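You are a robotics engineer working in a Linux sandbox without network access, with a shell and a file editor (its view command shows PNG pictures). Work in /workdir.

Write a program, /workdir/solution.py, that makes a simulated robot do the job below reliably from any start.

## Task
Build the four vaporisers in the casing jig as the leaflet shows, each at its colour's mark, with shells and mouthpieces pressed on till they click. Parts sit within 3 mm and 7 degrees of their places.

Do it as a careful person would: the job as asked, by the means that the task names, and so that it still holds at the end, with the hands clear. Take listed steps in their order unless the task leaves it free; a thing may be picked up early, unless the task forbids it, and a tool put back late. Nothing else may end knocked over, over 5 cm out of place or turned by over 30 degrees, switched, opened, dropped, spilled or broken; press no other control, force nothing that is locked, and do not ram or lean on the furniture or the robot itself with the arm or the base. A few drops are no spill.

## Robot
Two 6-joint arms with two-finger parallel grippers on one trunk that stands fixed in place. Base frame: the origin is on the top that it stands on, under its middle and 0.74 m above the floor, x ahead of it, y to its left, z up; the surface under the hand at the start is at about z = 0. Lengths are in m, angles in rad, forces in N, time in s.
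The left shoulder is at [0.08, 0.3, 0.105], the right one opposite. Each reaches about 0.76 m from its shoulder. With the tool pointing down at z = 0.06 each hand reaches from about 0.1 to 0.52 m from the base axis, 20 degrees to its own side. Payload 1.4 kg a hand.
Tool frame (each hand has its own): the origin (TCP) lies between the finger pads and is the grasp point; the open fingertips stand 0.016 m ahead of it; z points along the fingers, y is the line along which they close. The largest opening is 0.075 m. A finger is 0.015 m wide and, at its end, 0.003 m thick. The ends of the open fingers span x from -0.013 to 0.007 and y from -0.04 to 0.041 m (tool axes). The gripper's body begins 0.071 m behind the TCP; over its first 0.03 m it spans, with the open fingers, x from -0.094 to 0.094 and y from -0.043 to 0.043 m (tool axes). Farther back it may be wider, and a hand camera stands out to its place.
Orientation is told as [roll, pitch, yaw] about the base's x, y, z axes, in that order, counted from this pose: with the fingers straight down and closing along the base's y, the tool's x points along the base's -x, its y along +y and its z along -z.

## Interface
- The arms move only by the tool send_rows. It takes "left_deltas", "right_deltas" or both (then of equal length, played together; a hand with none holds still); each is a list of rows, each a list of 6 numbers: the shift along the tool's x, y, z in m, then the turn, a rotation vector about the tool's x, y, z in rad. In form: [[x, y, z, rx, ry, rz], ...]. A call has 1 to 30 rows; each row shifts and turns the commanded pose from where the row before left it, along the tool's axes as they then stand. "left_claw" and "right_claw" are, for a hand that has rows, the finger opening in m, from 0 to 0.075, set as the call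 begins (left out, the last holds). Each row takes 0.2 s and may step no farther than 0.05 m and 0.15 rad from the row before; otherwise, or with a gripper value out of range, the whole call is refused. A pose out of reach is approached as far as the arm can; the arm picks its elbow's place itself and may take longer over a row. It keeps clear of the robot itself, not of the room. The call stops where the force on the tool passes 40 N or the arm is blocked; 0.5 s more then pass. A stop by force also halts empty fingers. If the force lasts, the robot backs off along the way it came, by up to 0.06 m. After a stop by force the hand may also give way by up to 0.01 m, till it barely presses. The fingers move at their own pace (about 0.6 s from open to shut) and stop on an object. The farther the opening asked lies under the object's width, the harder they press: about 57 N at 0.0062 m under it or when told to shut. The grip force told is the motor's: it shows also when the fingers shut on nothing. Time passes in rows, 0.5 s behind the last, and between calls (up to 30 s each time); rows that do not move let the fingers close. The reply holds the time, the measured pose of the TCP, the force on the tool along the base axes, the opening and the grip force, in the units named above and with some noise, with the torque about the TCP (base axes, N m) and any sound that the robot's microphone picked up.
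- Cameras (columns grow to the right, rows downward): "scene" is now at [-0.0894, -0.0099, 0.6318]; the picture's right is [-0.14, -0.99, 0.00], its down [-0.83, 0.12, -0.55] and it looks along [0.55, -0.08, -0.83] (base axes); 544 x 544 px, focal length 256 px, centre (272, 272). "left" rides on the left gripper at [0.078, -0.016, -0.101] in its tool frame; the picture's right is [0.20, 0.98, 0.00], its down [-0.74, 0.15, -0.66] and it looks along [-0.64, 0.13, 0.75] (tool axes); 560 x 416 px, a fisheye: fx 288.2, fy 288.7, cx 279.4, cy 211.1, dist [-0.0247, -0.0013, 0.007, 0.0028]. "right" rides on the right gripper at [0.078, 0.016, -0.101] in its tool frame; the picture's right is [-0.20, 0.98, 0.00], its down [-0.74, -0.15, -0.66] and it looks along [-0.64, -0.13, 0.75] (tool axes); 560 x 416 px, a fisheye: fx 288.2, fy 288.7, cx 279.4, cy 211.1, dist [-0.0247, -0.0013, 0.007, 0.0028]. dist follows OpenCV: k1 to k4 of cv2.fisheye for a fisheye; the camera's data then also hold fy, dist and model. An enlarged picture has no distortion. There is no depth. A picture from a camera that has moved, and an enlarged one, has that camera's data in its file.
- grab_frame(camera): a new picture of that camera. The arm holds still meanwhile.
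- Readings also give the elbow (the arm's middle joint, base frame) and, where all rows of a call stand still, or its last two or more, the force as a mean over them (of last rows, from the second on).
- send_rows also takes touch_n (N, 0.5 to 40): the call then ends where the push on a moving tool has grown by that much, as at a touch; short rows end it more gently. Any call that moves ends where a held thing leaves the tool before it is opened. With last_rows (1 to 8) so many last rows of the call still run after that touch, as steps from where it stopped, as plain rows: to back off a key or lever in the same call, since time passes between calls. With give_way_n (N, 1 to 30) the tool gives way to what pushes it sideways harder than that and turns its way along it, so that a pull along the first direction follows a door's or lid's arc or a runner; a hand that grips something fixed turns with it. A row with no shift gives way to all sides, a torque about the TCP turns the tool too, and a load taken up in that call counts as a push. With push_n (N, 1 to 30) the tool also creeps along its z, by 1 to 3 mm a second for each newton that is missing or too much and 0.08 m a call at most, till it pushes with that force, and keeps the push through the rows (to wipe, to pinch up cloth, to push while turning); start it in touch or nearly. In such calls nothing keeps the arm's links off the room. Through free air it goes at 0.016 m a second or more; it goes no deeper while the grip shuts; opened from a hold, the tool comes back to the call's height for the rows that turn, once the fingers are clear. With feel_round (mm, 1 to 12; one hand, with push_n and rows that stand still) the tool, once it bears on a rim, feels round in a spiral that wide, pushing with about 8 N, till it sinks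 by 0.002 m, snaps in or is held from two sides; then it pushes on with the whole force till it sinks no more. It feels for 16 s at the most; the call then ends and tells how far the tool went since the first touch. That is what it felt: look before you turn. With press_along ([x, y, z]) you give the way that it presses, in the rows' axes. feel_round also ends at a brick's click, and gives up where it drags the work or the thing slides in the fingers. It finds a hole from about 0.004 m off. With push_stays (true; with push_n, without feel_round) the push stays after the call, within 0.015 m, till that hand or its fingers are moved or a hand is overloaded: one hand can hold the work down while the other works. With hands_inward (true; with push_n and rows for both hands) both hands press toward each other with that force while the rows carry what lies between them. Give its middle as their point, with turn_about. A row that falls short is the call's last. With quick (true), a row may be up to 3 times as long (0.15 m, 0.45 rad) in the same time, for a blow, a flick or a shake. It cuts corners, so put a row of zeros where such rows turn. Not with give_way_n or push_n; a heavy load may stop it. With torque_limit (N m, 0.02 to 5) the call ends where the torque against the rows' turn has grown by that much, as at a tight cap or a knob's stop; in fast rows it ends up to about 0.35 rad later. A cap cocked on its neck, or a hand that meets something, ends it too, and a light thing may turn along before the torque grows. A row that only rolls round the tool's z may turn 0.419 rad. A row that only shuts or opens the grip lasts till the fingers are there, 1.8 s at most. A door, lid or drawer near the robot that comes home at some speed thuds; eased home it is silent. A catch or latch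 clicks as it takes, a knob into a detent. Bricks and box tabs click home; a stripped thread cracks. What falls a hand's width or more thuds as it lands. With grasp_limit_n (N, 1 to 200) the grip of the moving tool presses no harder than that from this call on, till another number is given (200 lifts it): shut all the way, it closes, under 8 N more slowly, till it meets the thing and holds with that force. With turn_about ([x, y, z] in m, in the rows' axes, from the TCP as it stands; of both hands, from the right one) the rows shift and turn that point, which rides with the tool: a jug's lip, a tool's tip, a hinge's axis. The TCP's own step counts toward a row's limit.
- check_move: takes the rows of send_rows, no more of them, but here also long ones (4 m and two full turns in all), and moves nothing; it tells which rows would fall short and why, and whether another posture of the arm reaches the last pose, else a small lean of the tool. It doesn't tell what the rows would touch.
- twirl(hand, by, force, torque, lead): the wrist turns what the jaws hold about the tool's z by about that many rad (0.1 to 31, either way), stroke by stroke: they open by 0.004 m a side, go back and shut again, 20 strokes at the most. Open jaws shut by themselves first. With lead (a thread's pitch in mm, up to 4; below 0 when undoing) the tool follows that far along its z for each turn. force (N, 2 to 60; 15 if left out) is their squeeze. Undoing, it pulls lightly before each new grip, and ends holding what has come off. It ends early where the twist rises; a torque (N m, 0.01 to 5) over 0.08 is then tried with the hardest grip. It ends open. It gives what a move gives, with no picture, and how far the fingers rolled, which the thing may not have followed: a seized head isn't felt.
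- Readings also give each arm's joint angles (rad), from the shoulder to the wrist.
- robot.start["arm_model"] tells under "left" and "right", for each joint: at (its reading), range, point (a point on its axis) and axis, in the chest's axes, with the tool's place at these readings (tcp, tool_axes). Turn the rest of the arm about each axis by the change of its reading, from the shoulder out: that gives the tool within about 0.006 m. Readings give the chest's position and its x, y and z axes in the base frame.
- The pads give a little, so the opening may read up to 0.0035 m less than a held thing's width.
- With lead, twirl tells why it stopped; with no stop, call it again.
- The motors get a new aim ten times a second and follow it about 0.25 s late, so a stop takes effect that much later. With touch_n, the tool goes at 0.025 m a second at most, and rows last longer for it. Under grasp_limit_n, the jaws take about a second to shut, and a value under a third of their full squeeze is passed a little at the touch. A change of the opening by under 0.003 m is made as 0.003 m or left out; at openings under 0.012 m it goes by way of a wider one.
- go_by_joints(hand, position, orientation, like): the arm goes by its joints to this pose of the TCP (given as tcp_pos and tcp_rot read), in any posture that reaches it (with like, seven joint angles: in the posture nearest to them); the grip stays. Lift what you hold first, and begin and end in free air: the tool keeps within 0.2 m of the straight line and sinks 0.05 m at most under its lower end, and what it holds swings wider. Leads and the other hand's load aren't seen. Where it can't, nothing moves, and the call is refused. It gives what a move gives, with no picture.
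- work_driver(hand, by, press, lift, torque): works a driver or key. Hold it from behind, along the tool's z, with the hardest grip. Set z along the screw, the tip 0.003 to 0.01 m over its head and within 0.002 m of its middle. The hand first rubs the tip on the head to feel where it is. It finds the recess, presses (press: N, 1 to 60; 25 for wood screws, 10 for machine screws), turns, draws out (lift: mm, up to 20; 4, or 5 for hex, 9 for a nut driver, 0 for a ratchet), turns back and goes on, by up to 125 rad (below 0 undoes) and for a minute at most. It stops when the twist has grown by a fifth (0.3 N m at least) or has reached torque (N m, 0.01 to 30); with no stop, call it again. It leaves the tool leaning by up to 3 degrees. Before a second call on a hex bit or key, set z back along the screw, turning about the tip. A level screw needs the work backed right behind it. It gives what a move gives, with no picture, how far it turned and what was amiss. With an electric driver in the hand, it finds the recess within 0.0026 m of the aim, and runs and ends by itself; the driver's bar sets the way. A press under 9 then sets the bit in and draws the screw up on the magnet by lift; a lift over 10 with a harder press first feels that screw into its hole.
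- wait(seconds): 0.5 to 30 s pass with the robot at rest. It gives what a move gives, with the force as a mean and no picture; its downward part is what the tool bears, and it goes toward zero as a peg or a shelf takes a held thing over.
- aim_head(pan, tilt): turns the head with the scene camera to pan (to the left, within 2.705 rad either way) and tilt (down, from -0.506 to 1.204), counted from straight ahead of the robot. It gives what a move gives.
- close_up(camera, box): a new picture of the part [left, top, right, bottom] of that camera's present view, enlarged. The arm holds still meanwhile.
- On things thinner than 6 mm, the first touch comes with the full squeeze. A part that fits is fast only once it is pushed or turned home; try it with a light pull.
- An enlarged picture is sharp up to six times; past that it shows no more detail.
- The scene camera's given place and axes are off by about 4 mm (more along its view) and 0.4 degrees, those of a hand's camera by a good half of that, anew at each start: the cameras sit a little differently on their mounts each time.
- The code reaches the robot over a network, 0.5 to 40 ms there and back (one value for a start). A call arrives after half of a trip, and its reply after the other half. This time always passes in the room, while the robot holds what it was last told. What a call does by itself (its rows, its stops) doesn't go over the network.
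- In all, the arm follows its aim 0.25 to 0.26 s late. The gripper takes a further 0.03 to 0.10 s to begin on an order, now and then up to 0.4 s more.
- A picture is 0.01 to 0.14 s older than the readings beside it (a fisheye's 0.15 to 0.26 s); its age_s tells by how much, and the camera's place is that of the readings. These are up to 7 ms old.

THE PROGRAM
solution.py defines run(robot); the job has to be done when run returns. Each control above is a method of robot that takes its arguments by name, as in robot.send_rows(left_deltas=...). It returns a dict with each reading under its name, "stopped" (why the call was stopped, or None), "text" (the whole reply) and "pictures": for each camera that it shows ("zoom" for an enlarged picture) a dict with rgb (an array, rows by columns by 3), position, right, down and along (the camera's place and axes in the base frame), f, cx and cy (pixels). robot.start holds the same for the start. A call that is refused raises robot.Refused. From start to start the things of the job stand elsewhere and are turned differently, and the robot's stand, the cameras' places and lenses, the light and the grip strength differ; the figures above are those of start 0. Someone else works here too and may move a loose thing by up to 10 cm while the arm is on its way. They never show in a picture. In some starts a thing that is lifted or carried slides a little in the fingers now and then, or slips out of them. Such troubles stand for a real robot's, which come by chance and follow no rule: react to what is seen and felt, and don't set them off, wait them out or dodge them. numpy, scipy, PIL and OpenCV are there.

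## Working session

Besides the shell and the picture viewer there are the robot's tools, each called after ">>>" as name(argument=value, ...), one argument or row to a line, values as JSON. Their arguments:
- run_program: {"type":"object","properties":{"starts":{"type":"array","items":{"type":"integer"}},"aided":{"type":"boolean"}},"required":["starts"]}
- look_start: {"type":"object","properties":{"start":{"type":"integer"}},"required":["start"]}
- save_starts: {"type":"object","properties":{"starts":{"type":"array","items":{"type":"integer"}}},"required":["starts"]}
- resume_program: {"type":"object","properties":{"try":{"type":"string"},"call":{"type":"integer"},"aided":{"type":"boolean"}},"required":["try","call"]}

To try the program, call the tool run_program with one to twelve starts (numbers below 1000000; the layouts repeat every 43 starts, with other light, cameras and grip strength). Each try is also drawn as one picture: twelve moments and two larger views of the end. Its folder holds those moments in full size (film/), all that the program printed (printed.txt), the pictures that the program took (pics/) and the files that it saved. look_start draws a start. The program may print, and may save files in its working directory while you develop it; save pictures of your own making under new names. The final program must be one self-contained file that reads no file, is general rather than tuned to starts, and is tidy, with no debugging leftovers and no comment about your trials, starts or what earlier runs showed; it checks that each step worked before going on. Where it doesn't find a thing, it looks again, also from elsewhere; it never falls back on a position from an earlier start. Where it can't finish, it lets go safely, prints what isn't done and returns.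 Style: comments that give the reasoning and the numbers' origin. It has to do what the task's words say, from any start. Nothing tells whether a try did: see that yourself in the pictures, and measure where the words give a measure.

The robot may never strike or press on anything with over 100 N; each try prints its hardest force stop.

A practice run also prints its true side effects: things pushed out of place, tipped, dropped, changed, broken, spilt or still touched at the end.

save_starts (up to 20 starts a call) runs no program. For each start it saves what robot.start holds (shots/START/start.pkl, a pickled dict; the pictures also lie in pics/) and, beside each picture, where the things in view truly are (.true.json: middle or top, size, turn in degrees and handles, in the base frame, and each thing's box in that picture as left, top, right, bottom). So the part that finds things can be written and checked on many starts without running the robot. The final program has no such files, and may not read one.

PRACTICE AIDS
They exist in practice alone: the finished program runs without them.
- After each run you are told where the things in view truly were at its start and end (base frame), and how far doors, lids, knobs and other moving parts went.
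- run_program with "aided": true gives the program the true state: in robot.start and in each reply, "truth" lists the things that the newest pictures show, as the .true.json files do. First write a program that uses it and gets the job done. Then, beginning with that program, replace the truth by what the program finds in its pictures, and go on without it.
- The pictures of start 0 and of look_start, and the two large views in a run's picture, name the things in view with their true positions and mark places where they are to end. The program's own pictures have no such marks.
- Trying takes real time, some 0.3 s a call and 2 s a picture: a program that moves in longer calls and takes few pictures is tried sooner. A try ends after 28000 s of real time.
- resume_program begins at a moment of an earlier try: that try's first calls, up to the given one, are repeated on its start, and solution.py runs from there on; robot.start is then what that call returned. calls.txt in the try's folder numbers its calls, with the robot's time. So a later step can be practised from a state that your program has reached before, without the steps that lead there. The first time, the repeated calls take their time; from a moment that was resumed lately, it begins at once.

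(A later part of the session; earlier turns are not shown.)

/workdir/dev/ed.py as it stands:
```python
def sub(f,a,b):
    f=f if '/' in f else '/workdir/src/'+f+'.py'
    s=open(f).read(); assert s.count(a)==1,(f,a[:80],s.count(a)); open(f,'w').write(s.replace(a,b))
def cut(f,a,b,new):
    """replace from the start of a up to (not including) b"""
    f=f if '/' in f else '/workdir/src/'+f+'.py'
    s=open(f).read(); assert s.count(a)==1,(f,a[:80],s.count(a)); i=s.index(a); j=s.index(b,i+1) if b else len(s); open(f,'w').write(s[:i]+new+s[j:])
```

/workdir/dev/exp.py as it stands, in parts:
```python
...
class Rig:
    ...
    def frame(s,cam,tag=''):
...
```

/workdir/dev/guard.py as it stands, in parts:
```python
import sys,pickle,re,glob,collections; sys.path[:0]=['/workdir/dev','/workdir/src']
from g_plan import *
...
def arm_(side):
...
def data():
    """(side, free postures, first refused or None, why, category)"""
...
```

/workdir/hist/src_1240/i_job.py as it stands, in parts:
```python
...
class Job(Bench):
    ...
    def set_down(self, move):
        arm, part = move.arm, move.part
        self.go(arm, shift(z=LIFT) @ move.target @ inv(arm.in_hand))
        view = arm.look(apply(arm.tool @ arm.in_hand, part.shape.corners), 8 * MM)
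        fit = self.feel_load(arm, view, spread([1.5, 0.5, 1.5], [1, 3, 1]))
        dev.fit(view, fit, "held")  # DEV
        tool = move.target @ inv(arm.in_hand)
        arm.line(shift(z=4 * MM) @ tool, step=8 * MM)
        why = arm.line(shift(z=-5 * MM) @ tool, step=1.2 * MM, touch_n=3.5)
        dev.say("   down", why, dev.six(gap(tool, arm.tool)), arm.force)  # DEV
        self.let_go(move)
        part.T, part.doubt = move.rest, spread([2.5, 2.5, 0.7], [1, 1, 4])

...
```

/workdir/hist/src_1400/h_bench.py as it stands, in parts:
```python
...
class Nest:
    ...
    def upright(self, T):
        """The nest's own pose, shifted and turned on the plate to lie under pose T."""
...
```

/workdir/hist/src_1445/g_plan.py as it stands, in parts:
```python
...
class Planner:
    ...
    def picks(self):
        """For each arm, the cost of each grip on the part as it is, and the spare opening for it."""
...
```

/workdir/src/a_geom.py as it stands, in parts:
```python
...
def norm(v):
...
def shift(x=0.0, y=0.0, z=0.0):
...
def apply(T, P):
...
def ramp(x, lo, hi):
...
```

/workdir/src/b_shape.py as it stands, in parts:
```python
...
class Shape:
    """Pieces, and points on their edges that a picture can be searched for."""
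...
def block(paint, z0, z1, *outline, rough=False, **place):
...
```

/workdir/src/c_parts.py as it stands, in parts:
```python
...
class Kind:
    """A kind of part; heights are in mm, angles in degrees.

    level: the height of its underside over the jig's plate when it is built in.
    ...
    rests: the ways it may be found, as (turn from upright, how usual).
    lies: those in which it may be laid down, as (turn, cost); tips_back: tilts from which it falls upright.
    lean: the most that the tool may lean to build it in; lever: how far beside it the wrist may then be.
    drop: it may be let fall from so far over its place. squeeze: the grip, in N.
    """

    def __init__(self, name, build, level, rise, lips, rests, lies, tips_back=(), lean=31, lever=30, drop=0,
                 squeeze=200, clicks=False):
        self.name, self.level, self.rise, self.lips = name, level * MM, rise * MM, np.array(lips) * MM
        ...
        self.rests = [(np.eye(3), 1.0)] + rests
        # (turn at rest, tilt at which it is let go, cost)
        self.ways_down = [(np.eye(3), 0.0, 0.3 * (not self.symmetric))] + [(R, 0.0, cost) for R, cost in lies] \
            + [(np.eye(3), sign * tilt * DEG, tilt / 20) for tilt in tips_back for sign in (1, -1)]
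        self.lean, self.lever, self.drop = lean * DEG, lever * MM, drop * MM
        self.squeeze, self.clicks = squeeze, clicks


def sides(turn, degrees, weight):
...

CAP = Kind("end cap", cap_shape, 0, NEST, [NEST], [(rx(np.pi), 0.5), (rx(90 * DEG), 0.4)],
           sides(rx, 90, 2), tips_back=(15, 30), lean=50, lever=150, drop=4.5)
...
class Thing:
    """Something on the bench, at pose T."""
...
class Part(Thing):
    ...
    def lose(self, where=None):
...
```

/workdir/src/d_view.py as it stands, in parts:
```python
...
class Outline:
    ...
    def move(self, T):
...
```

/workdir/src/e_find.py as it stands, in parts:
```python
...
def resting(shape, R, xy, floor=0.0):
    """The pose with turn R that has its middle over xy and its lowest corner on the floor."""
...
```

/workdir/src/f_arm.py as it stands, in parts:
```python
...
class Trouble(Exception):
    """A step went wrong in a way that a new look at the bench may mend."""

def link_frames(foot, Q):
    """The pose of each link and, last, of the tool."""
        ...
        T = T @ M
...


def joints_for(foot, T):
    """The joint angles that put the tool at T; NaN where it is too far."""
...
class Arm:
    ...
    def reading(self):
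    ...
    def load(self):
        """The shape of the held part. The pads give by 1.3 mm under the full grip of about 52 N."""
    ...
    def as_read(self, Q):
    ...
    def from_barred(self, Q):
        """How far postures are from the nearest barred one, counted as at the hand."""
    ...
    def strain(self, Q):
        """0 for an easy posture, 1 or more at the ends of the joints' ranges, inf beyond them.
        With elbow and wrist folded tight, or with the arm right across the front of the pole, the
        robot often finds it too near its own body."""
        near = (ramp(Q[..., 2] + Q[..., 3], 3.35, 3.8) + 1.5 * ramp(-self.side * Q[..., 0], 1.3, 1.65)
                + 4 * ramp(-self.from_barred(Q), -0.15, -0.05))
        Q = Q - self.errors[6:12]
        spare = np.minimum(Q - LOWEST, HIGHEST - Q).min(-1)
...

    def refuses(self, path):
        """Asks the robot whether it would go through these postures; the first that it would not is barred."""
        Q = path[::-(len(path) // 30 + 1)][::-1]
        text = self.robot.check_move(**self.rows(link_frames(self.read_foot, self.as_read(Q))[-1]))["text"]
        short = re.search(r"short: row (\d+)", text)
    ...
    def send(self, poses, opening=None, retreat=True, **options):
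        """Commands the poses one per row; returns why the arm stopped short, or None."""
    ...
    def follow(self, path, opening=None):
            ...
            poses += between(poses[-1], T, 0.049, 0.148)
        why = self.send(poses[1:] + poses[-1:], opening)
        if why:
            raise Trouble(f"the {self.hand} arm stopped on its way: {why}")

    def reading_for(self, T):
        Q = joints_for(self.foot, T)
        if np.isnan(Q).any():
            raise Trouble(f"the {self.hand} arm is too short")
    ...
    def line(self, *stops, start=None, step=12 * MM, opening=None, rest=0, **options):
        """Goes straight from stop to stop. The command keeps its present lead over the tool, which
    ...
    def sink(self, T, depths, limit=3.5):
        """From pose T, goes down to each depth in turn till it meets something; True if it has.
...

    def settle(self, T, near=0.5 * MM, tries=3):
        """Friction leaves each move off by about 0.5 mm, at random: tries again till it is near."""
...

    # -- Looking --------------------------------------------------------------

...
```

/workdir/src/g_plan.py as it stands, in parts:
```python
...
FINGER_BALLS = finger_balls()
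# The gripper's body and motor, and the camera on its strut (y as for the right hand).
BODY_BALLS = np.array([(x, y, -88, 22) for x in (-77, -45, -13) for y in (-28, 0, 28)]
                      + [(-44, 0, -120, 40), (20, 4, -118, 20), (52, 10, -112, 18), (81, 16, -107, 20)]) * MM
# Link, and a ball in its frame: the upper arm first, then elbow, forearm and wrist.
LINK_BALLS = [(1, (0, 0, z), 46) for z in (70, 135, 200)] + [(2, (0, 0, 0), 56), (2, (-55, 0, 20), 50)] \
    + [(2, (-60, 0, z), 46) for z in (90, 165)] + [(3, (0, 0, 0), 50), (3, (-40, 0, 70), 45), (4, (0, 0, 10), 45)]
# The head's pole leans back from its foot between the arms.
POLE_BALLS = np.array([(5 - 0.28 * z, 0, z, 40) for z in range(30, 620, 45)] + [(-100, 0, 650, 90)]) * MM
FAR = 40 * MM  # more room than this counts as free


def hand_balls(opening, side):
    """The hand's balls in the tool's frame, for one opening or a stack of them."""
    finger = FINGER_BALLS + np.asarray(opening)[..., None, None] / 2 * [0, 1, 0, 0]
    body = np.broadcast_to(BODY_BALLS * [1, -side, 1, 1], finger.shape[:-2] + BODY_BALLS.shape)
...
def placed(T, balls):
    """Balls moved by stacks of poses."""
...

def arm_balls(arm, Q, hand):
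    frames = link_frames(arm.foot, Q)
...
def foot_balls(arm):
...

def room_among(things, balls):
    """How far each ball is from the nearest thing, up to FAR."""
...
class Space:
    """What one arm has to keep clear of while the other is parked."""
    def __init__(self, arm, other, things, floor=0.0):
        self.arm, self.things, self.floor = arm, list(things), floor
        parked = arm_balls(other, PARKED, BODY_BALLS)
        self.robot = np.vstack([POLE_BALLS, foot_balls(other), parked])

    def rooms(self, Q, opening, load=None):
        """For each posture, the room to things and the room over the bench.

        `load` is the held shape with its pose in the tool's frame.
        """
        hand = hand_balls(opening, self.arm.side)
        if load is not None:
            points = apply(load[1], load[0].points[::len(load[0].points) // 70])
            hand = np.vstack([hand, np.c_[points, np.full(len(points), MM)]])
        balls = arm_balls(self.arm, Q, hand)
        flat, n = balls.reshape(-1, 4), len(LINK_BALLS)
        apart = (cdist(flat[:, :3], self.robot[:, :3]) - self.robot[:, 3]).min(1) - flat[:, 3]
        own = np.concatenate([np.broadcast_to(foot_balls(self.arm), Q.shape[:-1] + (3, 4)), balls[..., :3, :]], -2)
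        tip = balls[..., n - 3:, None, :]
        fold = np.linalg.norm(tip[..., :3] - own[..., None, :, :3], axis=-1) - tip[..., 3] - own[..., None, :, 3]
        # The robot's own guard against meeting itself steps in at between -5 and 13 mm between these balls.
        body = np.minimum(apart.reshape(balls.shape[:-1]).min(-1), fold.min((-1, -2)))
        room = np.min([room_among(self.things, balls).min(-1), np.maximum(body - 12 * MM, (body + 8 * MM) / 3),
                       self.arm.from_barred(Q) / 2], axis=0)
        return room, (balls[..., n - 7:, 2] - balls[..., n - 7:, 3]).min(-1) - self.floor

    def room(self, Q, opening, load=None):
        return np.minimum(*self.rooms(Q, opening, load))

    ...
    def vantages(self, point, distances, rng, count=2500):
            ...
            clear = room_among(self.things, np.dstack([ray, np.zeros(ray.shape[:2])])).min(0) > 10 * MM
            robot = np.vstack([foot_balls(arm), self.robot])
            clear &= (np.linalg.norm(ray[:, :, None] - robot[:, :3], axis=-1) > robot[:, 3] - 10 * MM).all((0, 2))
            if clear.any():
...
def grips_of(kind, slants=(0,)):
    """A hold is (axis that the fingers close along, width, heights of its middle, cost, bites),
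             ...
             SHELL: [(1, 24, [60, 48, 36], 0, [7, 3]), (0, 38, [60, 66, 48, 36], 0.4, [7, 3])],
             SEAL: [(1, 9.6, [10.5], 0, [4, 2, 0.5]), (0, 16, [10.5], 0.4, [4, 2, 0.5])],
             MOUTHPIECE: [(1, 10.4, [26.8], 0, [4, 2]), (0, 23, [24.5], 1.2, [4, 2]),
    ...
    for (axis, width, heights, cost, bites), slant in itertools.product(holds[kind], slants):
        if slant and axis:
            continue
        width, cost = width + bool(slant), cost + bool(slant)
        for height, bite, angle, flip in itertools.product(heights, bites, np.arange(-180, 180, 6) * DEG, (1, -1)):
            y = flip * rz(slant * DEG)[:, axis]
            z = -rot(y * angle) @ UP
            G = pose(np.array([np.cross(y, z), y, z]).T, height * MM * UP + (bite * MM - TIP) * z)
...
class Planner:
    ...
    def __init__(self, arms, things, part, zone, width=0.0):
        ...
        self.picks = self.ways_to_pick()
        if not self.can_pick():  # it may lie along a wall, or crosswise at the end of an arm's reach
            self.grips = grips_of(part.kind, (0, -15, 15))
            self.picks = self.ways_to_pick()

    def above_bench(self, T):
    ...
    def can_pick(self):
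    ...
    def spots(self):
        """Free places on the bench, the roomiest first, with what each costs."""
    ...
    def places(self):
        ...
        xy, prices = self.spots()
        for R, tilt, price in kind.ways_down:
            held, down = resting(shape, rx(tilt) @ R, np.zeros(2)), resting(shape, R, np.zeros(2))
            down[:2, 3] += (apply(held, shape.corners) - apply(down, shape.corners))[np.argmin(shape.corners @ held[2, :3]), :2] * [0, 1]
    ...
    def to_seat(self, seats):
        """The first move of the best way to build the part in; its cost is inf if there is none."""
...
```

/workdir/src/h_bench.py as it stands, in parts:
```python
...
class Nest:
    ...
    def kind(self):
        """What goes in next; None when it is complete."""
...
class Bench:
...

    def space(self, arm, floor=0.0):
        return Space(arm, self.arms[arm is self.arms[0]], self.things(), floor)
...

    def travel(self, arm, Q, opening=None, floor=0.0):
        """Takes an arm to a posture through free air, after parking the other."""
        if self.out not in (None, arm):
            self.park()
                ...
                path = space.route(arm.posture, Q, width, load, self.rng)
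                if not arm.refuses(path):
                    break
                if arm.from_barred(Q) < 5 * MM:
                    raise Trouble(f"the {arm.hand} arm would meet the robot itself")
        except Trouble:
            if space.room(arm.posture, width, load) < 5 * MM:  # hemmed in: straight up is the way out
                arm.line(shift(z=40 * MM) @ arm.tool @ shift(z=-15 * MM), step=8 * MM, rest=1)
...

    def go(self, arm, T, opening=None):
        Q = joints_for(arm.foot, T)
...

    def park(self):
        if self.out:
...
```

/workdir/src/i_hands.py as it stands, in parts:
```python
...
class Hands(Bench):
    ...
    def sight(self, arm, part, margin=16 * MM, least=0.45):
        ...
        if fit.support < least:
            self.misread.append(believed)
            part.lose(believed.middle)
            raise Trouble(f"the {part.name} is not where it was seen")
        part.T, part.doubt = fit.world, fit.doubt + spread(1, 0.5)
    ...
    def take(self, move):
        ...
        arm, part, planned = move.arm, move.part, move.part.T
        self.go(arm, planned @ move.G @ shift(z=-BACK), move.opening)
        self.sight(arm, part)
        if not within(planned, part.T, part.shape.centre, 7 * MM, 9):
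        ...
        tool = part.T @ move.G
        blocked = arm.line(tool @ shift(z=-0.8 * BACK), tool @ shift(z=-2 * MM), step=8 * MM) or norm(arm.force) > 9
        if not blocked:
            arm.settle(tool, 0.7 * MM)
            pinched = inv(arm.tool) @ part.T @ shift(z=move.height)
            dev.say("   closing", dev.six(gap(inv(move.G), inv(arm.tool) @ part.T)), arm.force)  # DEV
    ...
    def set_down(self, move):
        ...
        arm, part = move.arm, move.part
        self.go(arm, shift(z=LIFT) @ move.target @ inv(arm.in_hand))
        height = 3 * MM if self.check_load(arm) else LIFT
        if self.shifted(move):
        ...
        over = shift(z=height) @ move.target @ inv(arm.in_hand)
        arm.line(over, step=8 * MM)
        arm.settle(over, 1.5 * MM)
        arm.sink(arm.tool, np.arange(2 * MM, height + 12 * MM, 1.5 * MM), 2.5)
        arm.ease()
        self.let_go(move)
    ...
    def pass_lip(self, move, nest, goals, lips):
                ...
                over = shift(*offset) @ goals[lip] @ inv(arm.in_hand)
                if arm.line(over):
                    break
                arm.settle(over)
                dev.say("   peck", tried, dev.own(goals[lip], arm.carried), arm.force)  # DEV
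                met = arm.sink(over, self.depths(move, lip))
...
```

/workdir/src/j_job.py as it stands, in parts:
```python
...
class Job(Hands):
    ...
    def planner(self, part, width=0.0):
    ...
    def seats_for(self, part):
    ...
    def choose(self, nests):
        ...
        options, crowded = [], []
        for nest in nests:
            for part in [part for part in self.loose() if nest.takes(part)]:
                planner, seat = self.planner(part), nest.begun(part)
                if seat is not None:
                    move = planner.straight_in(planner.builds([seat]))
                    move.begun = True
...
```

```bash
cd /workdir; export OMP_NUM_THREADS=1 OPENBLAS_NUM_THREADS=1; cat > /tmp/e1.py <<'E'
import sys; sys.path.insert(0,'/workdir/dev')
from ed import *
cut('g_plan','# The gripper\'s body and motor, and the camera','FAR = 40','''# The gripper's body and motor, and the camera on its strut (y as for the right hand).
BODY_BALLS = np.array([(x, y, -86, 22) for x in (-76, -45, -13) for y in (-26, 0, 26)]
                      + [(-44, 0, -128, 34), (20, 4, -113, 15), (50, 10, -113, 15), (84, 18, -110, 19)]) * MM
# Link, and a ball in its frame. These and the following are fitted to where check_move finds the
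# robot in its own way. The first five are turret and upper arm; the wrist begins with the tenth.
LINK_BALLS = [(0, (13, 0, -4), 59), (1, (0, 0, 41), 50), (1, (0, 0, 97), 40), (1, (0, 0, 145), 45), (1, (0, 0, 205), 48),
              (2, (0, 0, 0), 55), (2, (-55, 0, 20), 50), (2, (-57, 0, 90), 47), (2, (-58, 0, 165), 43),
              (3, (-3, 0, 6), 54), (3, (-40, 0, 60), 34), (3, (-75, 0, 80), 31), (4, (-3, 0, -7), 34)]
# The head's pole leans back from its foot between the arms.
POLE_BALLS = np.array([(0, 0, 22, 60), (-100, 0, 650, 90)] + [(39 - 0.4 * z, 0, z, 30 + z / 40) for z in range(65, 600, 35)]) * MM
# An arm's foot looks like a post on a thin plate, but is solid over the whole plate.
FOOT_BALLS = np.array([(60, 300 * side + y, 39, 47) for side in (1, -1) for y in (-72, 0, 72)]) * MM
FEET = [Thing("foot", Shape([block(MIXED, 0, 68, 72, 204)], spacing=1), shift(0.06, 0.3 * side)) for side in (1, -1)]
''')
cut('g_plan','def arm_balls(','def room_among(','''def arm_balls(foot, Q, hand):
    frames = link_frames(foot, Q)
    links = [placed(frames[link], np.array([[*at, r]]) * MM) for link, at, r in LINK_BALLS]
    return np.concatenate(links + [placed(frames[-1], hand)], -2)


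''')
cut('g_plan','        self.arm, self.things, self.floor = arm, list(things), floor','    def room(self, Q','''        self.arm, self.things, self.floor = arm, list(things), floor
        self.robot = np.vstack([FOOT_BALLS, POLE_BALLS, arm_balls(other.foot, PARKED, BODY_BALLS)])

    def from_robot(self, balls, slimmer=0.0):
        """How far the arm is from the rest of the robot, and its hand from its own upper arm."""
        P, r = balls[..., :3], balls[..., 3] - slimmer * (balls[..., 3] > 12 * MM)
        apart = (cdist(P.reshape(-1, 3), self.robot[:, :3]) - self.robot[:, 3]).min(1).reshape(r.shape) - r
        fold = np.linalg.norm(P[..., 9:, None, :] - P[..., None, :5, :], axis=-1) - r[..., 9:, None] - balls[..., None, :5, 3]
        return np.minimum(apart[..., 2:].min(-1), fold.min((-1, -2)))

    def rooms(self, Q, opening, load=None):
        """For each posture, the room to things and the room over the bench.

        `load` is the held shape with its pose in the tool's frame.
        """
        arm, hand = self.arm, hand_balls(opening, self.arm.side)
        # The robot's own guard goes by its readings, and takes all but the fingers for slimmer.
        guard = self.from_robot(arm_balls(arm.read_foot, arm.as_read(Q), hand), 5 * MM) + 6 * MM
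        if load is not None:
            points = apply(load[1], load[0].points[::len(load[0].points) // 70])
            hand = np.vstack([hand, np.c_[points, np.full(len(points), MM)]])
        balls = arm_balls(arm.foot, Q, hand)
        room = np.min([room_among(self.things + FEET, balls[..., 2:, :]).min(-1), self.from_robot(balls) + 6 * MM,
                       guard, arm.from_barred(Q) / 2], axis=0)
        return room, (balls[..., 5:, 2] - balls[..., 5:, 3]).min(-1) - self.floor

''')
sub('g_plan','''            robot = np.vstack([foot_balls(arm), self.robot])
''','''            robot = np.vstack([self.robot[len(FOOT_BALLS):], arm_balls(arm.foot, PARKED, BODY_BALLS)[:1]])
''')
E
python3 /tmp/e1.py; cat > dev/guardtest.py <<'E'
import sys; sys.path[:0]=['/workdir/dev','/workdir/src']
from guard import *
D=[d for d in data() if d[2] is not None and len(d[1]) and norm((d[2]-d[1][-1])*REACH)<0.012]
g=collections.defaultdict(list)
for side,F,bad,why,c in D:
    a,o=arm_(side),arm_(-side); S=Space(a,o,[]); B=arm_balls(a.foot,(bad+F[-1])/2,hand_balls(0.04,side))
    g[c].append((S.from_robot(B,5*MM)/MM+6,S.from_robot(B)/MM+6,room_among(FEET,B[2:]).min()/MM))
for c in sorted(g):
    v=np.array(g[c]); print(c,len(v),*[np.percentile(x,[1,5,16,50,84,95,99]).round(0) for x in v.T])
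E
python3 dev/guardtest.py
```

```text
0 867 [-18.  -8.  -3.   0.   4.   5.   7.] [-23. -12.  -8.  -3.   1.   3.   5.] [-19. -14.  -7.   6.  29.  40.  40.]
1 280 [-7. -4. -0.  2.  4.  6.  7.] [-11.  -9.  -5.  -3.  -1.   2.   4.] [-4.  1. 12. 29. 40. 40. 40.]
2 408 [-11.  -9.  -7.  -4.   2.   5.   7.] [-16. -13. -11.  -6.  -0.   3.   6.] [ 2. 19. 40. 40. 40. 40. 40.]
3 730 [-7. -3. -1.  1.  4.  6.  9.] [-11.  -8.  -5.  -1.   2.   4.   6.] [-13.  -3.   4.  26.  40.  40.  40.]
9 18 [0. 1. 2. 5. 7. 8. 8.] [-5. -4. -3. -0.  2.  3.  6.] [25. 29. 32. 39. 40. 40. 40.]
```

```bash
cd /workdir; export OMP_NUM_THREADS=1 OPENBLAS_NUM_THREADS=1; cat > /tmp/e2.py <<'E'
import sys; sys.path.insert(0,'/workdir/dev')
from ed import *
sub('g_plan','''        """How far the arm is from the rest of the robot, and its hand from its own upper arm."""''','''        """How far the arm is from the rest of the robot, and its hand from its own upper arm. The balls
        overlap by 8 mm or so before anything meets."""''')
sub('g_plan','''        return np.minimum(apart[..., 2:].min(-1), fold.min((-1, -2)))''','''        return np.minimum(apart[..., 2:].min(-1), fold.min((-1, -2))) + 8 * MM''')
sub('g_plan',''', hand), 5 * MM) + 6 * MM''',''', hand), 5 * MM)''')
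sub('g_plan','''self.from_robot(balls) + 6 * MM,''','''self.from_robot(balls),''')
sub('g_plan','''        if slant and axis:
            continue
        width, cost = width + bool(slant), cost + bool(slant)
''','''        if slant and axis:
            continue
        corners = next(p for p in shape.pieces if p.span[0] < heights[0] * MM < p.span[1]).corners / MM
        width += np.ptp(corners @ rz(slant * DEG)[:, axis]) - np.ptp(corners[:, axis])
        cost += bool(slant) * (1 + abs(slant) / 60)
''')
sub('g_plan','''        if not self.can_pick():  # it may lie along a wall, or crosswise at the end of an arm's reach
            self.grips = grips_of(part.kind, (0, -15, 15))
''','''        if min(cost.min() for cost, _ in self.picks.values()) > 2.5:  # it may lie close to a wall or to an arm's foot
            self.grips = grips_of(part.kind, (0, -15, 15, -30, 30, -45, 45))
''')
sub('f_arm','''        """0 for an easy posture, 1 or more at the ends of the joints' ranges, inf beyond them.
        With elbow and wrist folded tight, or with the arm right across the front of the pole, the
        robot often finds it too near its own body."""
        near = (ramp(Q[..., 2] + Q[..., 3], 3.35, 3.8) + 1.5 * ramp(-self.side * Q[..., 0], 1.3, 1.65)
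                + 4 * ramp(-self.from_barred(Q), -0.15, -0.05))
''','''        """0 for an easy posture, 1 or more at the ends of the joints' ranges, inf beyond them.
        With elbow and wrist folded tight, or with the arm right across the front of the pole, there
        is little room to mend a mishap."""
        near = (0.5 * ramp(Q[..., 2] + Q[..., 3], 3.35, 3.8) + ramp(-self.side * Q[..., 0], 1.3, 1.65)
                + 2 * ramp(-self.from_barred(Q), -0.08, -0.02))
''')
E
python3 /tmp/e2.py; cat > dev/why.py <<'E'
"""why.py CK 'part name' [k]: the grips on a part, arm by arm"""
import sys,glob,time; sys.path[:0]=['/workdir/src','/workdir/dev']
import devlog as dev
from j_job import *
job=dev.load('/workdir/runs/'+sys.argv[1])[0]
for a in job.arms: a.barred=np.zeros((0,6))
part=[p for p in job.parts if p.name==sys.argv[2]][int(sys.argv[3]) if len(sys.argv)>3 else 0]
print(part.middle,'tilt',np.degrees(np.arccos(part.T[2,2])),'yaw',np.degrees(np.arctan2(part.T[1,0],part.T[0,0])))
t=time.time(); P=job.planner(part); G=P.grips; print(len(G.G),'grips %.1f s'%(time.time()-t))
for arm in job.arms:
    cost,spare=P.picks[arm]; print(arm.hand,np.isfinite(cost).sum())
    for i in np.argsort(cost)[:6]:
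        if np.isinf(cost[i]): break
        tool=part.T@G.G[i]; Q=joints_for(arm.foot,np.array([tool,tool@shift(z=-BACK),shift(z=LIFT)@tool]))
        hand=hand_balls(G.width[i]+2*spare[i],arm.side); B=arm_balls(arm.foot,Q,hand); S=P.spaces[arm]
        rooms={t.name:room_among([t],B[:,2:]).min() for t in P.things+FEET[:1]+FEET[1:]}; k=min(rooms,key=rooms.get)
        print('  %3d w%.0f h%.0f lean %3.0f cost %.1f strain %.1f'%(i,G.width[i]*1e3,G.height[i]*1e3,np.degrees(G.lean[i]),cost[i],arm.strain(Q).max()),Q[0].round(2),'%s %.0f'%(k,rooms[k]*1e3),'robot %.0f guard %.0f'%(S.from_robot(B).min()*1e3,S.from_robot(arm_balls(arm.read_foot,arm.as_read(Q),hand),5*MM).min()*1e3))
t=time.time(); m=P.to_seat(job.seats_for(part)); print('move %.1f'%m.cost,'%.1f s'%(time.time()-t), m.arm and (m.arm.hand,m.width,None if m.rest is None else m.rest[:3,3]))
E
python3 dev/why.py 019_start9/ck0130.pkl 'blue end cap'; python3 dev/why.py 019_start4/ck0142.pkl 'purple end cap'
```

```text
[0.15 0.29 0.01] tilt 0.46763333593371503 yaw 20.62060577008338
1264 grips 1.8 s
left 4
  553 w38 h8 lean  36 cost 2.9 strain 0.4 [ 0.9   0.1   2.51  1.12  0.29 -0.42] lid 9 robot 7 guard 4
  787 w36 h8 lean  18 cost 3.5 strain 0.4 [ 0.61 -0.22  2.56  1.09  0.16 -0.51] lid 9 robot 4 guard 3
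  1203 w32 h14 lean  18 cost 5.1 strain 0.4 [ 0.61 -0.23  2.54  1.12  0.16 -0.51] lid 9 robot 5 guard 3
  1223 w32 h14 lean  18 cost 5.9 strain 0.4 [ 0.61 -0.24  2.54  1.13  0.16 -0.51] lid 8 robot 5 guard 3
right 0
move 4.5 17.5 s ('left', np.float64(0.03832050807568878), array([0.17, 0.07, 0.  ]))
[0.19 0.37 0.01] tilt 179.61651401192134 yaw 138.02399171885034
316 grips 0.3 s
left 5
  110 w24 h8 lean 150 cost -0.0 strain 0.4 [ 0.79 -0.51  2.61  1.02  0.52  1.51] lid 10 robot 23 guard 22
  108 w24 h8 lean 144 cost 0.2 strain 0.6 [ 0.92 -0.46  2.62  1.06  0.62  1.68] lid 15 robot 21 guard 18
  119 w24 h8 lean 174 cost 0.2 strain 0.6 [ 0.58 -0.48  2.57  1.08 -0.11 -1.83] lid 22 robot 23 guard 23
    1 w24 h8 lean 180 cost 0.5 strain 0.4 [ 0.72 -0.5   2.6   1.05 -0.01 -1.69] lid 25 robot 15 guard 17
  112 w24 h8 lean 156 cost 0.6 strain 0.3 [ 0.64 -0.53  2.6   0.99  0.41  1.36] lid 4 robot 25 guard 27
right 0
move inf 2.9 s ('left', np.float64(0.024), None)
```

```bash
cd /workdir; export OMP_NUM_THREADS=1 OPENBLAS_NUM_THREADS=1; cat > /tmp/e3.py <<'E'
import sys; sys.path.insert(0,'/workdir/dev')
from ed import *
sub('g_plan','''        for R, tilt, price in kind.ways_down:
''','''        # Where it has no room to be turned, it can be carried off just as it lies.
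        rests = [R @ rz(turn) for R, _ in kind.rests for turn in (0, np.pi)[:1 + kind.symmetric]]
        now = max(rests, key=lambda R: R[2] @ self.part.T[2, :3])
        new = all(R[2] @ now[2] < 0.99 for R, _, _ in kind.ways_down)
        for R, tilt, price in kind.ways_down + [(now, 0.0, 1.0)] * new:
''')
sub('f_arm','''def link_frames(foot, Q):''','''class Barred(Trouble):
    """The robot will not take a posture; nothing has moved."""


def link_frames(foot, Q):''')
cut('f_arm','    def refuses(self, path):','        text = self.robot.check_move','''    def refuses(self, path, then):
        """Asks the robot whether it would go along a path and then to a few more postures; the first
        that it would not take is barred."""
        Q = np.vstack([path[::-(len(path) // 25 + 1)][::-1], *then])
''')
sub('f_arm','''        why = self.send(poses[1:] + poses[-1:], opening)
        if why:
            raise Trouble(f"the {self.hand} arm stopped on its way: {why}")
''','''        why = self.send(poses[1:] + poses[-1:], opening)
        if not why and norm(self.force) > 12:  # in free air it reads under 5 N
            why, self.barred = "it leans on something", np.vstack([self.barred, self.posture])
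            self.send(poses[-2:-5:-1])
        if why:
            raise Trouble(f"the {self.hand} arm stopped on its way: {why}")
''')
cut('f_arm','    def settle(self, T','    # -- Looking','''    def settle(self, T, near=0.5 * MM):
        """Friction leaves each move off by about 0.5 mm, at random: tries again till it is near.
        Returns why the arm stopped short, or None."""
        for _ in range(3):
            off = gap(self.tool, T) * [1, 1, 0.6, 1, 1, 1]
            if (norm(off[:3]) < near and norm(off[3:]) < 0.7 * DEG) or norm(self.force) > 9:
                break
            if why := self.line(T):
                return why
        self.free_lead = gap(self.reading, self.aim)
        return None

''')
cut('h_bench','    def travel(self','        if self.out not in','''    def travel(self, arm, Q, opening=None, floor=0.0, then=()):
        """Takes an arm to a posture through free air, after parking the other. It sets out only if
        the robot would go on from there to the postures `then`, too."""
''')
sub('h_bench','''                if not arm.refuses(path):
                    break
                if arm.from_barred(Q) < 5 * MM:
                    raise Trouble(f"the {arm.hand} arm would meet the robot itself")
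        except Trouble:
            if space''','''                if not arm.refuses(path, then):
                    break
                if arm.from_barred(np.array([Q, *then])).min() < 5 * MM:
                    raise Barred(f"the {arm.hand} arm would meet the robot itself")
        except Trouble:
            if space''')
cut('h_bench','    def go(self, arm, T','    def park(','''    def go(self, arm, *stops, opening=None):
        """Travels to the first of the poses that the tool has to reach."""
        Q = joints_for(arm.foot, np.array(stops))
        if np.isnan(Q).any():
            raise Trouble(f"the {arm.hand} arm is too short")
        self.travel(arm, Q[0], opening, then=Q[1:])

''')
sub('i_hands','''        self.go(arm, planned @ move.G @ shift(z=-BACK), move.opening)
''','''        tool = planned @ move.G
        try:
            self.go(arm, tool @ shift(z=-BACK), tool, shift(z=LIFT) @ tool, opening=move.opening)
        except Barred:
            return
''')
sub('i_hands','''        blocked = arm.line(tool @ shift(z=-0.8 * BACK), tool @ shift(z=-2 * MM), step=8 * MM) or norm(arm.force) > 9
        if not blocked:
            arm.settle(tool, 0.7 * MM)
''','''        blocked = (arm.line(tool @ shift(z=-0.8 * BACK), tool @ shift(z=-2 * MM), step=8 * MM) or norm(arm.force) > 9
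                   or arm.settle(tool, 0.7 * MM))
        if not blocked:
''')
sub('i_hands','''        self.go(arm, shift(z=LIFT) @ move.target @ inv(arm.in_hand))
''','''        tool = move.target @ inv(arm.in_hand)
        self.go(arm, shift(z=LIFT) @ tool, tool)
''')
sub('i_hands','''        arm.line(over, step=8 * MM)
        arm.settle(over, 1.5 * MM)
        arm.sink(arm.tool, np.arange(2 * MM, height + 12 * MM, 1.5 * MM), 2.5)
''','''        if not (arm.line(over, step=8 * MM) or norm(arm.force) > 9 or arm.settle(over, 1.5 * MM)):
            arm.sink(arm.tool, np.arange(2 * MM, height + 12 * MM, 1.5 * MM), 2.5)
''')
sub('i_hands','''                if arm.line(over):
                    break
                arm.settle(over)
''','''                if arm.line(over) or arm.settle(over):
                    break
''')
sub('i_hands','''            self.misread.append(believed)
            part.lose(believed.middle)
''','''            self.distrust(part, believed)
''')
sub('h_bench','''    def space(self, arm, floor''','''    def distrust(self, part, reading):
        """From now on, only a hand's camera is believed about a part at that place."""
        self.misread.append(Thing(part.name, part.shape, reading.T))
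        part.lose(reading.middle)

    def space(self, arm, floor''')
sub('j_job','''        for nest in nests:
            nest.troubles += 3
''','''        for nest in nests:
            nest.troubles += 3
        for _, part, _ in crowded:
            self.distrust(part, part)
''')
E
python3 /tmp/e3.py; python3 dev/why.py 019_start4/ck0142.pkl 'purple end cap' | tail -1; python3 - <<'E'
import pickle,glob,numpy as np
F=[]
for f in glob.glob('/workdir/runs/019_start*/replies.pkl')+glob.glob('/workdir/runs/018_start*/replies.pkl'):
    f=open(f,'rb')
    while True:
        try: c,h,aim,r=pickle.load(f)
        except EOFError: break
        if r[h+'_tcp_pos'][2]>0.135: F.append(np.linalg.norm(r.get(h+'_mean force',r[h+'_ft_force'])))
print(len(F),np.percentile(F,[50,90,99,99.9,100]))
E
```

```text
move inf 2.5 s ('left', np.float64(0.024), None)
622 [1.30384048 2.22148341 3.38607893 4.29203977 4.65080638]
```

```bash
cd /workdir; grep -E "MOVE|REPLAN|TROUBLE|scene;|   [!?] " runs/019_start9/dev.txt | cut -c1-170 | awk 'NR>28' | head -70
```

```text
 266  438 TROUBLE the left arm would meet the robot itself
 277  448    #40 scene; missing []
 277  452 MOVE blue end cap left cost 19.1 width 34 height 14 lean 24 via tilt 0 at [175.  70.]
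 291  464    ! left hand out of reach, approached as far as the arm can: row 1 (row 1: the arm would meet the robot's body; short by 0.004 m and 0.0 rad)
 294  467 TROUBLE the fingers missed the blue end cap
 299  479    #42 scene; missing []
 299  483 MOVE blue end cap left cost 20.1 width 34 height 14 lean 18 via tilt 0 at [190. 145.]
 299  492    ? left hand would fall short: row 23 (row 23: the arm would meet the robot's body; short by 0.006 m and 0.017 rad; no clear posture reaches the last pose fro
 299  492 TROUBLE the left arm would meet the robot itself
 310  507    #43 scene; missing []
 310  511 MOVE blue end cap left cost 22.0 width 34 height 14 lean 24 via tilt 0 at [175.  70.]
 323  524    ! left hand out of reach, approached as far as the arm can: row 21 (row 21: the arm would meet the robot's body; short by 0.009 m and 0.035 rad)
 324  525 TROUBLE the left arm stopped on its way: out of reach
 330  540    #44 scene; missing []
 330  543 MOVE yellow shell right cost 2.7 width 38 height 60 lean 48 via tilt 0 at [145. 115.]
 350  573 REPLAN yellow shell right cost 2.2 width 38 height 0 lean 40 via tilt 0 at [145. 115.]
 364  596 TROUBLE no end cap that is still needed can be gripped
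 370  611    #50 scene; missing []
 370  618 MOVE core left cost 0.0 width 18 height 57 lean 12 final
 407  678 MOVE core right cost 0.3 width 18 height 57 lean 24 final
 445  741 MOVE core right cost 0.4 width 32 height 57 lean 12 final
 482  803    #66 scene; missing []
 482  811 MOVE yellow shell left cost 0.6 width 24 height 48 lean 12 final
 512  848    ! stopped in row 3 (left hand): the force on the tool changed by as much as was asked; the commanded pose now lies on the row's line, as far along as the too
 515  852 TROUBLE the yellow shell does not go home
 515  854 REPLAN yellow shell left cost 2.1 width 24 height 0 lean 12 via tilt 0 at [145. 115.]
 539  901    #74 scene; missing []
 539  907 MOVE yellow shell left cost 1.1 width 38 height 48 lean 12 final
 585  982    ! heard: snap
 588  997 MOVE red shell left cost 3.0 width 38 height 66 lean 72 via tilt 0 at [160.  25.]
 619 1050 MOVE red shell left cost 0.4 width 24 height 60 lean 12 final
 659 1119    ! heard: snap
 662 1129 MOVE purple shell left cost 5.9 width 38 height 60 lean 114 via tilt 90 at [172.  -3.]
 677 1149 REPLAN purple shell left cost 5.6 width 38 height 0 lean 106 via tilt 90 at [250. 272.]
 690 1176 MOVE purple shell right cost 3.0 width 38 height 60 lean 42 via tilt 0 at [130. -20.]
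 710 1208    ! stopped in row 13 (right hand): the held thing left the tool; the commanded pose is now the measured one
 710 1208 TROUBLE the purple shell slipped out of the right hand
 714 1222    #97 scene; missing ['purple shell']
 721 1232    #98 scene; missing []
 721 1235 MOVE purple shell right cost 2.7 width 24 height 60 lean 42 via tilt 0 at [130. -20.]
 728 1245    #100 scene; missing ['purple shell']
 728 1246    #101 scene; missing ['purple shell']
 728 1246 TROUBLE the purple shell is not where it was seen
 734 1259    #102 scene; missing ['purple shell']
 740 1268    #103 scene; missing []
 740 1271 MOVE purple shell left cost 3.1 width 24 height 60 lean 66 via tilt 0 at [160.  25.]
 759 1290 TROUBLE the fingers missed the purple shell
 764 1303    #105 scene; missing ['purple shell']
 770 1310    #106 scene; missing []
 770 1312 MOVE purple shell right cost 4.1 width 24 height 60 lean 60 via tilt 0 at [130. -20.]
 781 1326    #108 scene; missing ['purple shell']
 781 1328    #109 scene; missing []
 781 1334 MOVE purple shell right cost 5.3 width 24 height 60 lean 42 via tilt 0 at [130. -20.]
 810 1377 MOVE purple shell right cost 0.7 width 24 height 48 lean 12 final
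 851 1452    ! heard: snap
 860 1473    #121 scene; missing []
 860 1476 MOVE top seal left cost 1.6 width 10 height 10 lean 6 final
 889 1541 MOVE top seal right cost 1.9 width 10 height 10 lean 18 final
 921 1608 MOVE top seal right cost 1.6 width 10 height 10 lean 12 final
 951 1665    #137 scene; missing []
 951 1681 MOVE purple mouthpiece right cost 3.7 width 38 height 9 lean 60 via tilt 24 at [ 265. -282.]
 989 1745 MOVE purple mouthpiece right cost 0.4 width 10 height 27 lean 12 final
1024 1798    ! heard: snap
1028 1816 MOVE red mouthpiece right cost 6.1 width 38 height 9 lean 102 via tilt 111 at [ 445. -200.]
1061 1879 MOVE red mouthpiece right cost 3.8 width 38 height 9 lean 72 via tilt 24 at [194. -71.]
1099 1938    ! heard: thud
1099 1938    ! stopped in row 23 (right hand): the held thing left the tool; the commanded pose is now the measured one
1099 1938 TROUBLE the red mouthpiece slipped out of the right hand
1104 1951    #153 scene; missing []
1104 1964 MOVE yellow mouthpiece right cost 6.3 width 38 height 9 lean 120 via tilt 111 at [ 295. -335.]
```

```bash
cd /workdir; export OMP_NUM_THREADS=1 OPENBLAS_NUM_THREADS=1; cat > /tmp/t.py <<'E'
import sys,glob,time; sys.path[:0]=['/workdir/src','/workdir/dev']
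import devlog as dev
from j_job import *
job=dev.load('/workdir/runs/019_start4/ck0142.pkl')[0]
for a in job.arms: a.barred=np.zeros((0,6))
for kind in STEPS:
    part=[p for p in job.parts if p.kind is kind][3]; T0=part.T
    P=job.planner(part); xy=P.spots()[0]; print(kind.name,len(xy),'spots')
    for R,_ in kind.rests:
        part.T=resting(part.shape,R,xy[0]); P=job.planner(part); t=time.time()
        ok=P.above_bench(part.T); m=P.to_seat(job.seats_for(part))
        print('  up',R[2].round(2),'grips',ok.sum(),sorted({(round(w*1e3),round(h*1e3),round(l/DEG)) for w,h,l in zip(P.grips.width[ok],P.grips.height[ok],P.grips.lean[ok])})[:0],'cost %.1f'%m.cost,m.rest is not None and m.rest[2,:3].round(2),'%.0f s'%(time.time()-t))
        if kind in (CAP,SEAL):
            for w,h in sorted({(round(w*1e3),round(h*1e3)) for w,h in zip(P.grips.width[ok],P.grips.height[ok])}):
                print('      ',w,h,sorted({round(l/DEG) for l in P.grips.lean[ok&(np.round(P.grips.width*1e3)==w)&(np.round(P.grips.height*1e3)==h)]}))
    part.T=T0
E
python3 /tmp/t.py
```

```text
end cap 54 spots
  up [0. 0. 1.] grips 136 [] cost 1.0 False 1 s
       20 14 [0, 6, 12, 18, 24, 30, 36]
       24 8 [0, 6, 12, 18, 24, 30, 36, 42, 48]
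       34 14 [0, 6, 12, 18, 24, 30, 36]
       38 8 [0, 6, 12, 18, 24, 30, 36, 42, 48]
  up [ 0.  0. -1.] grips 60 [] cost inf False 3 s
       24 8 [132, 138, 144, 150, 156, 162, 168, 174, 180]
       38 8 [132, 138, 144, 150, 156, 162, 168, 174, 180]
  up [0. 1. 0.] grips 30 [] cost 6.7 [0. 1. 0.] 3 s
       38 8 [42, 48, 54, 60, 66, 72, 78, 84, 90, 96, 102, 108, 114, 120, 126, 132, 138]
core 55 spots
  up [0. 0. 1.] grips 544 [] cost 2.3 [0. 0. 1.] 2 s
  up [0.   1.   0.07] grips 142 [] cost 6.2 [0.   1.   0.07] 2 s
  up [ 0.   -1.    0.07] grips 142 [] cost 4.3 [0. 0. 1.] 2 s
  up [0.   0.93 0.36] grips 371 [] cost 3.5 [0.   0.93 0.36] 5 s
  up [ 0.   -0.93  0.36] grips 371 [] cost 2.6 [0. 0. 1.] 3 s
  up [-1.    0.    0.07] grips 367 [] cost 6.7 [0. 0. 1.] 9 s
  up [1.   0.   0.07] grips 367 [] cost inf False 0 s
  up [-0.92  0.    0.39] grips 1674 [] cost 3.8 [0. 0. 1.] 10 s
  up [0.92 0.   0.39] grips 1619 [] cost 7.3 [0.92 0.   0.39] 10 s
shell 57 spots
  up [0. 0. 1.] grips 588 [] cost 2.4 [0. 0. 1.] 2 s
  up [0. 1. 0.] grips 240 [] cost 5.7 [0. 1. 0.] 3 s
  up [-1.  0.  0.] grips 300 [] cost inf False 0 s
  up [ 0.  0. -1.] grips 426 [] cost 10.8 [ 0. -1.  0.] 4 s
top seal 55 spots
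  up [0. 0. 1.] grips 156 [] cost 0.7 False 0 s
       10 10 [0, 6, 12, 18, 24, 30, 36, 42, 48]
       16 10 [0, 6, 12, 18, 24, 30, 36, 42, 48]
  up [ 0.  0. -1.] grips 0 [] cost inf False 0 s
  up [ 0.    0.94 -0.34] grips 3 [] cost inf False 0 s
       16 10 [84, 90]
mouthpiece 56 spots
  up [0. 0. 1.] grips 234 [] cost 2.5 [0. 0. 1.] 3 s
  up [ 0.    0.93 -0.36] grips 96 [] cost 9.0 [ 0.    0.93 -0.36] 5 s
  up [ 0.  0. -1.] grips 170 [] cost 6.5 [ 0.   -0.93 -0.36] 4 s
```

```bash
cd /workdir; for d in runs/01[0-9]_start*; do [ -f $d/dev.txt ] && echo "$d carries $(grep -c ' carry ' $d/dev.txt) moves $(grep -c ' MOVE ' $d/dev.txt)" && grep -E -B3 -A40 "TROUBLE.*slipped" $d/dev.txt | grep -E "carry|slipped|found" | cut -c1-110 | head -12; done 2>/dev/null | head -90
```

```text
runs/010_start0 carries 0 moves 0
runs/010_start2 carries 0 moves 0
runs/011_start0 carries 0 moves 7
runs/011_start10 carries 0 moves 6
runs/011_start11 carries 0 moves 8
runs/011_start2 carries 0 moves 5
runs/012_start2 carries 0 moves 0
runs/013_start2 carries 0 moves 0
runs/014_start0 carries 0 moves 6
runs/014_start10 carries 0 moves 6
runs/014_start11 carries 0 moves 6
runs/014_start2 carries 0 moves 1
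runs/015_start0 carries 0 moves 6
runs/015_start1 carries 0 moves 4
runs/015_start3 carries 0 moves 3
runs/015_start5 carries 0 moves 3
runs/016_start0 carries 8 moves 7
runs/016_start10 carries 13 moves 9
 255  390 TROUBLE the purple shell slipped out of the left hand
 260  400 found purple shell [ 191. -109.   12.] tilt 90 
 276  415    carry 21 rows, top 159
 282  422    carry 2 rows, top 97
 284  425    carry 2 rows, top 97
 286  428    carry 2 rows, top 97
 300  443 found purple shell [ 184. -161.   36.] tilt 0 
runs/016_start11 carries 9 moves 11
runs/016_start2 carries 10 moves 9
runs/017_start0 carries 0 moves 0
runs/017_start1 carries 0 moves 0
runs/018_start0 carries 32 moves 33
runs/018_start1 carries 30 moves 35
runs/018_start2 carries 35 moves 35
 184  341    carry 26 rows, top 160
 190  351 TROUBLE the red end cap slipped out of the left hand
 201  381 found red end cap [317. 150.  15.] tilt 0 
 213  403    carry 2 rows, top 57
 547  995    carry 11 rows, top 261
 549  998 TROUBLE the blue shell slipped out of the right hand
 553 1010 found blue shell [227.  48.  12.] tilt 90 
 572 1043    carry 18 rows, top 118
 614 1103    carry 11 rows, top 242
runs/018_start3 carries 29 moves 29
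runs/019_start17 carries 31 moves 35
 218  343    carry 26 rows, top 133
 221  346 TROUBLE the blue end cap slipped out of the right hand
 225  357 found blue end cap [299. -71.   9.] tilt 0 
 225  357 found core [ 479. -250.   40.] tilt 0 
 237  373    carry 10 rows, top 117
runs/019_start18 carries 34 moves 34
runs/019_start4 carries 26 moves 26
runs/019_start9 carries 30 moves 41
 706 1202    carry 18 rows, top 196
 710 1208 TROUBLE the purple shell slipped out of the right hand
 714 1222 found blue shell [375.  52.  12.] tilt 90 
 721 1232 found purple shell [148. 103.  19.] tilt 90 
 740 1268 found purple shell [147. 104.  20.] tilt 92 
 764 1303 found purple shell [141. 107.  19.] tilt 90 
 770 1310 found purple shell [144. 107.  20.] tilt 91 
1086 1929    carry 27 rows, top 189
1099 1938 TROUBLE the red mouthpiece slipped out of the right hand
1104 1951 found red mouthpiece [ 46. -86.  10.] tilt 111 
1126 1990    carry 20 rows, top 66
1167 2057    carry 24 rows, top 222
```

```bash
cd /workdir; export OMP_NUM_THREADS=1 OPENBLAS_NUM_THREADS=1; cat > /tmp/e4.py <<'E'
import sys; sys.path.insert(0,'/workdir/dev')
from ed import *
sub('c_parts','''    lies: those in which it may be laid down, as (turn, cost); tips_back: tilts from which it falls upright.
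''','''    downs: how else than upright it may be set down, as (tilt that it rests at, tilt that it is let go at, cost).
''')
sub('c_parts','''rests, lies, tips_back=(), lean=31, lever=30, drop=0,
                 squeeze=200, clicks=False):''','''rests, downs, lean=31, lever=30, drop=0, squeeze=200, clicks=False):''')
cut('c_parts','        # (turn at rest, tilt at which it is let go, cost)','        self.lean, self.lever','''        self.ways_down = [(np.eye(3), 0.0, 0.3 * (not self.symmetric))] + [
            (rx(sign * rest * DEG), sign * (tilt - rest) * DEG, cost) for rest, tilt, cost in downs for sign in (1, -1)]
''')
cut('c_parts','CAP = Kind(','STEPS =','''# Near the bench the hand can swing through little more than 80 degrees, so a low part is
# turned up by letting it go on an edge: cap and seal fall upright from as far as 60 degrees.
FLAT_DOWNS = [(0, 15, 0.75), (0, 30, 1.5), (0, 45, 2.25)]
CAP = Kind("end cap", cap_shape, 0, NEST, [NEST], [(rx(np.pi), 0.5), (rx(90 * DEG), 0.4)],
           FLAT_DOWNS + [(90, 100, 2)], lean=50, lever=150, drop=4.5)
CORE = Kind("core", core_shape, 3, 14.4, [14.4], sides(rx, 86, 1) + sides(rx, 69, 0.9) + sides(ry, 86, 0.8)
            + sides(ry, 67, 0.9), [(86, 86, 0)], lean=60, lever=100)
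SHELL = Kind("shell", shell_shape, 10, 73, [63.5, 7.4], [(rx(90 * DEG), 1), (ry(90 * DEG), 0.5), (rx(np.pi), 0.6)],
             [(90, 90, 0)], clicks=True)
SEAL = Kind("top seal", seal_shape, 73.5, 9.7, [9.7], [(rx(np.pi), 0.4), (rx(110 * DEG), 0.5)],
            FLAT_DOWNS + [(110, 110, 2)], lever=150, drop=4.5, squeeze=10)
MOUTHPIECE = Kind("mouthpiece", mouthpiece_shape, 78.2, 8.9, [5], [(rx(111 * DEG), 1), (rx(np.pi), 0.4)],
                  [(0, 12, 0.6), (0, 24, 1.2), (111, 111, 0)], clicks=True)
''')
sub('g_plan','''(0, 16, [10.5], 0.4, [4, 2, 0.5])],''','''(0, 16, [10.5], 0.4, [4, 2, 0.5]),
                    (0, 32.2, [1.5], 1, [2.5, 1])],''')
E
python3 /tmp/e4.py; sed -i 's/for kind in STEPS:/for kind in (CAP,SEAL):/; s/xy\[0\]/np.array([0.2,-0.08])/; s/if kind in (CAP,SEAL):/if 0:/' /tmp/t.py; python3 /tmp/t.py;  python3 dev/fits.py 019 9 98-110 -c 5 -s 300; awk '$1>=719 && $1<=782' runs/019_start9/dev.txt | cut -c1-150 | grep -v -E "CK|jig support|rack|leaflet|lid "
```

```text
end cap 54 spots
  up [0. 0. 1.] grips 136 [] cost -0.2 False 1 s
  up [ 0.  0. -1.] grips 60 [] cost 6.8 [ 0. -1.  0.] 5 s
  up [0. 1. 0.] grips 30 [] cost 2.3 [0. 0. 1.] 6 s
top seal 55 spots
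  up [0. 0. 1.] grips 156 [] cost 0.0 False 0 s
  up [ 0.  0. -1.] grips 60 [] cost 10.6 [ 0.   -0.94 -0.34] 4 s
  up [ 0.    0.94 -0.34] grips 63 [] cost 4.9 [0. 0. 1.] 4 s
 721 1232 found purple shell [148. 103.  19.] tilt 90 
 721 1232    #98 scene; missing []
 721 1235 MOVE purple shell right cost 2.7 width 24 height 60 lean 42 via tilt 0 at [130. -20.]
 728 1243    band 0.13 0.38
 728 1243    #99 purple shell sup 0.42 n 288
 728 1243    sharp 0.30 surprise 2.8 (-6.3 0.9 -1.7)mm (-0.1 -0.3 4.1)deg
 728 1245    #100 scene; missing ['purple shell']
 728 1246    #101 scene; missing ['purple shell']
 728 1246 TROUBLE the purple shell is not where it was seen
 734 1259    #102 scene; missing ['purple shell']
 740 1268 found purple shell [147. 104.  20.] tilt 92 
 740 1268    #103 scene; missing []
 740 1271 MOVE purple shell left cost 3.1 width 24 height 60 lean 66 via tilt 0 at [160.  25.]
 753 1283    band 0.00 0.53
 753 1283    #104 purple shell sup 0.82 n 224
 753 1283    sharp 0.74 surprise 2.2 (-3.0 2.1 -0.9)mm (0.1 -1.1 0.5)deg
 755 1286    closing (-0.6 -0.3 0.5)mm (-0.0 -0.3 -0.2)deg [ 0.3 -0.5  0.4]
 756 1287    width 27.9 of 24.0 51.8 [-0.14 -1.64  0.31]
 759 1290 TROUBLE the fingers missed the purple shell
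 764 1303 found purple shell [141. 107.  19.] tilt 90 
 764 1303    #105 scene; missing ['purple shell']
 770 1310 found purple shell [144. 107.  20.] tilt 91 
 770 1310    #106 scene; missing []
 770 1312 MOVE purple shell right cost 4.1 width 24 height 60 lean 60 via tilt 0 at [130. -20.]
 781 1324    band 0.32 0.75
 781 1324    #107 purple shell sup 0.29 n 298
 781 1324    sharp 0.20 surprise 1.5 (-0.2 1.8 -0.9)mm (-0.6 -0.4 4.2)deg
 781 1326    #108 scene; missing ['purple shell']
 781 1328 found purple shell [145. 106.  19.] tilt 90 askew
 781 1328    #109 scene; missing []
 781 1331    band 0.00 0.82
 781 1331    #110 purple shell sup 0.95 n 247
 781 1331    sharp 0.85 surprise 0.7 (0.6 1.5 -0.8)mm (0.0 1.0 0.0)deg
 781 1334 MOVE purple shell right cost 5.3 width 24 height 60 lean 42 via tilt 0 at [130. -20.]
```

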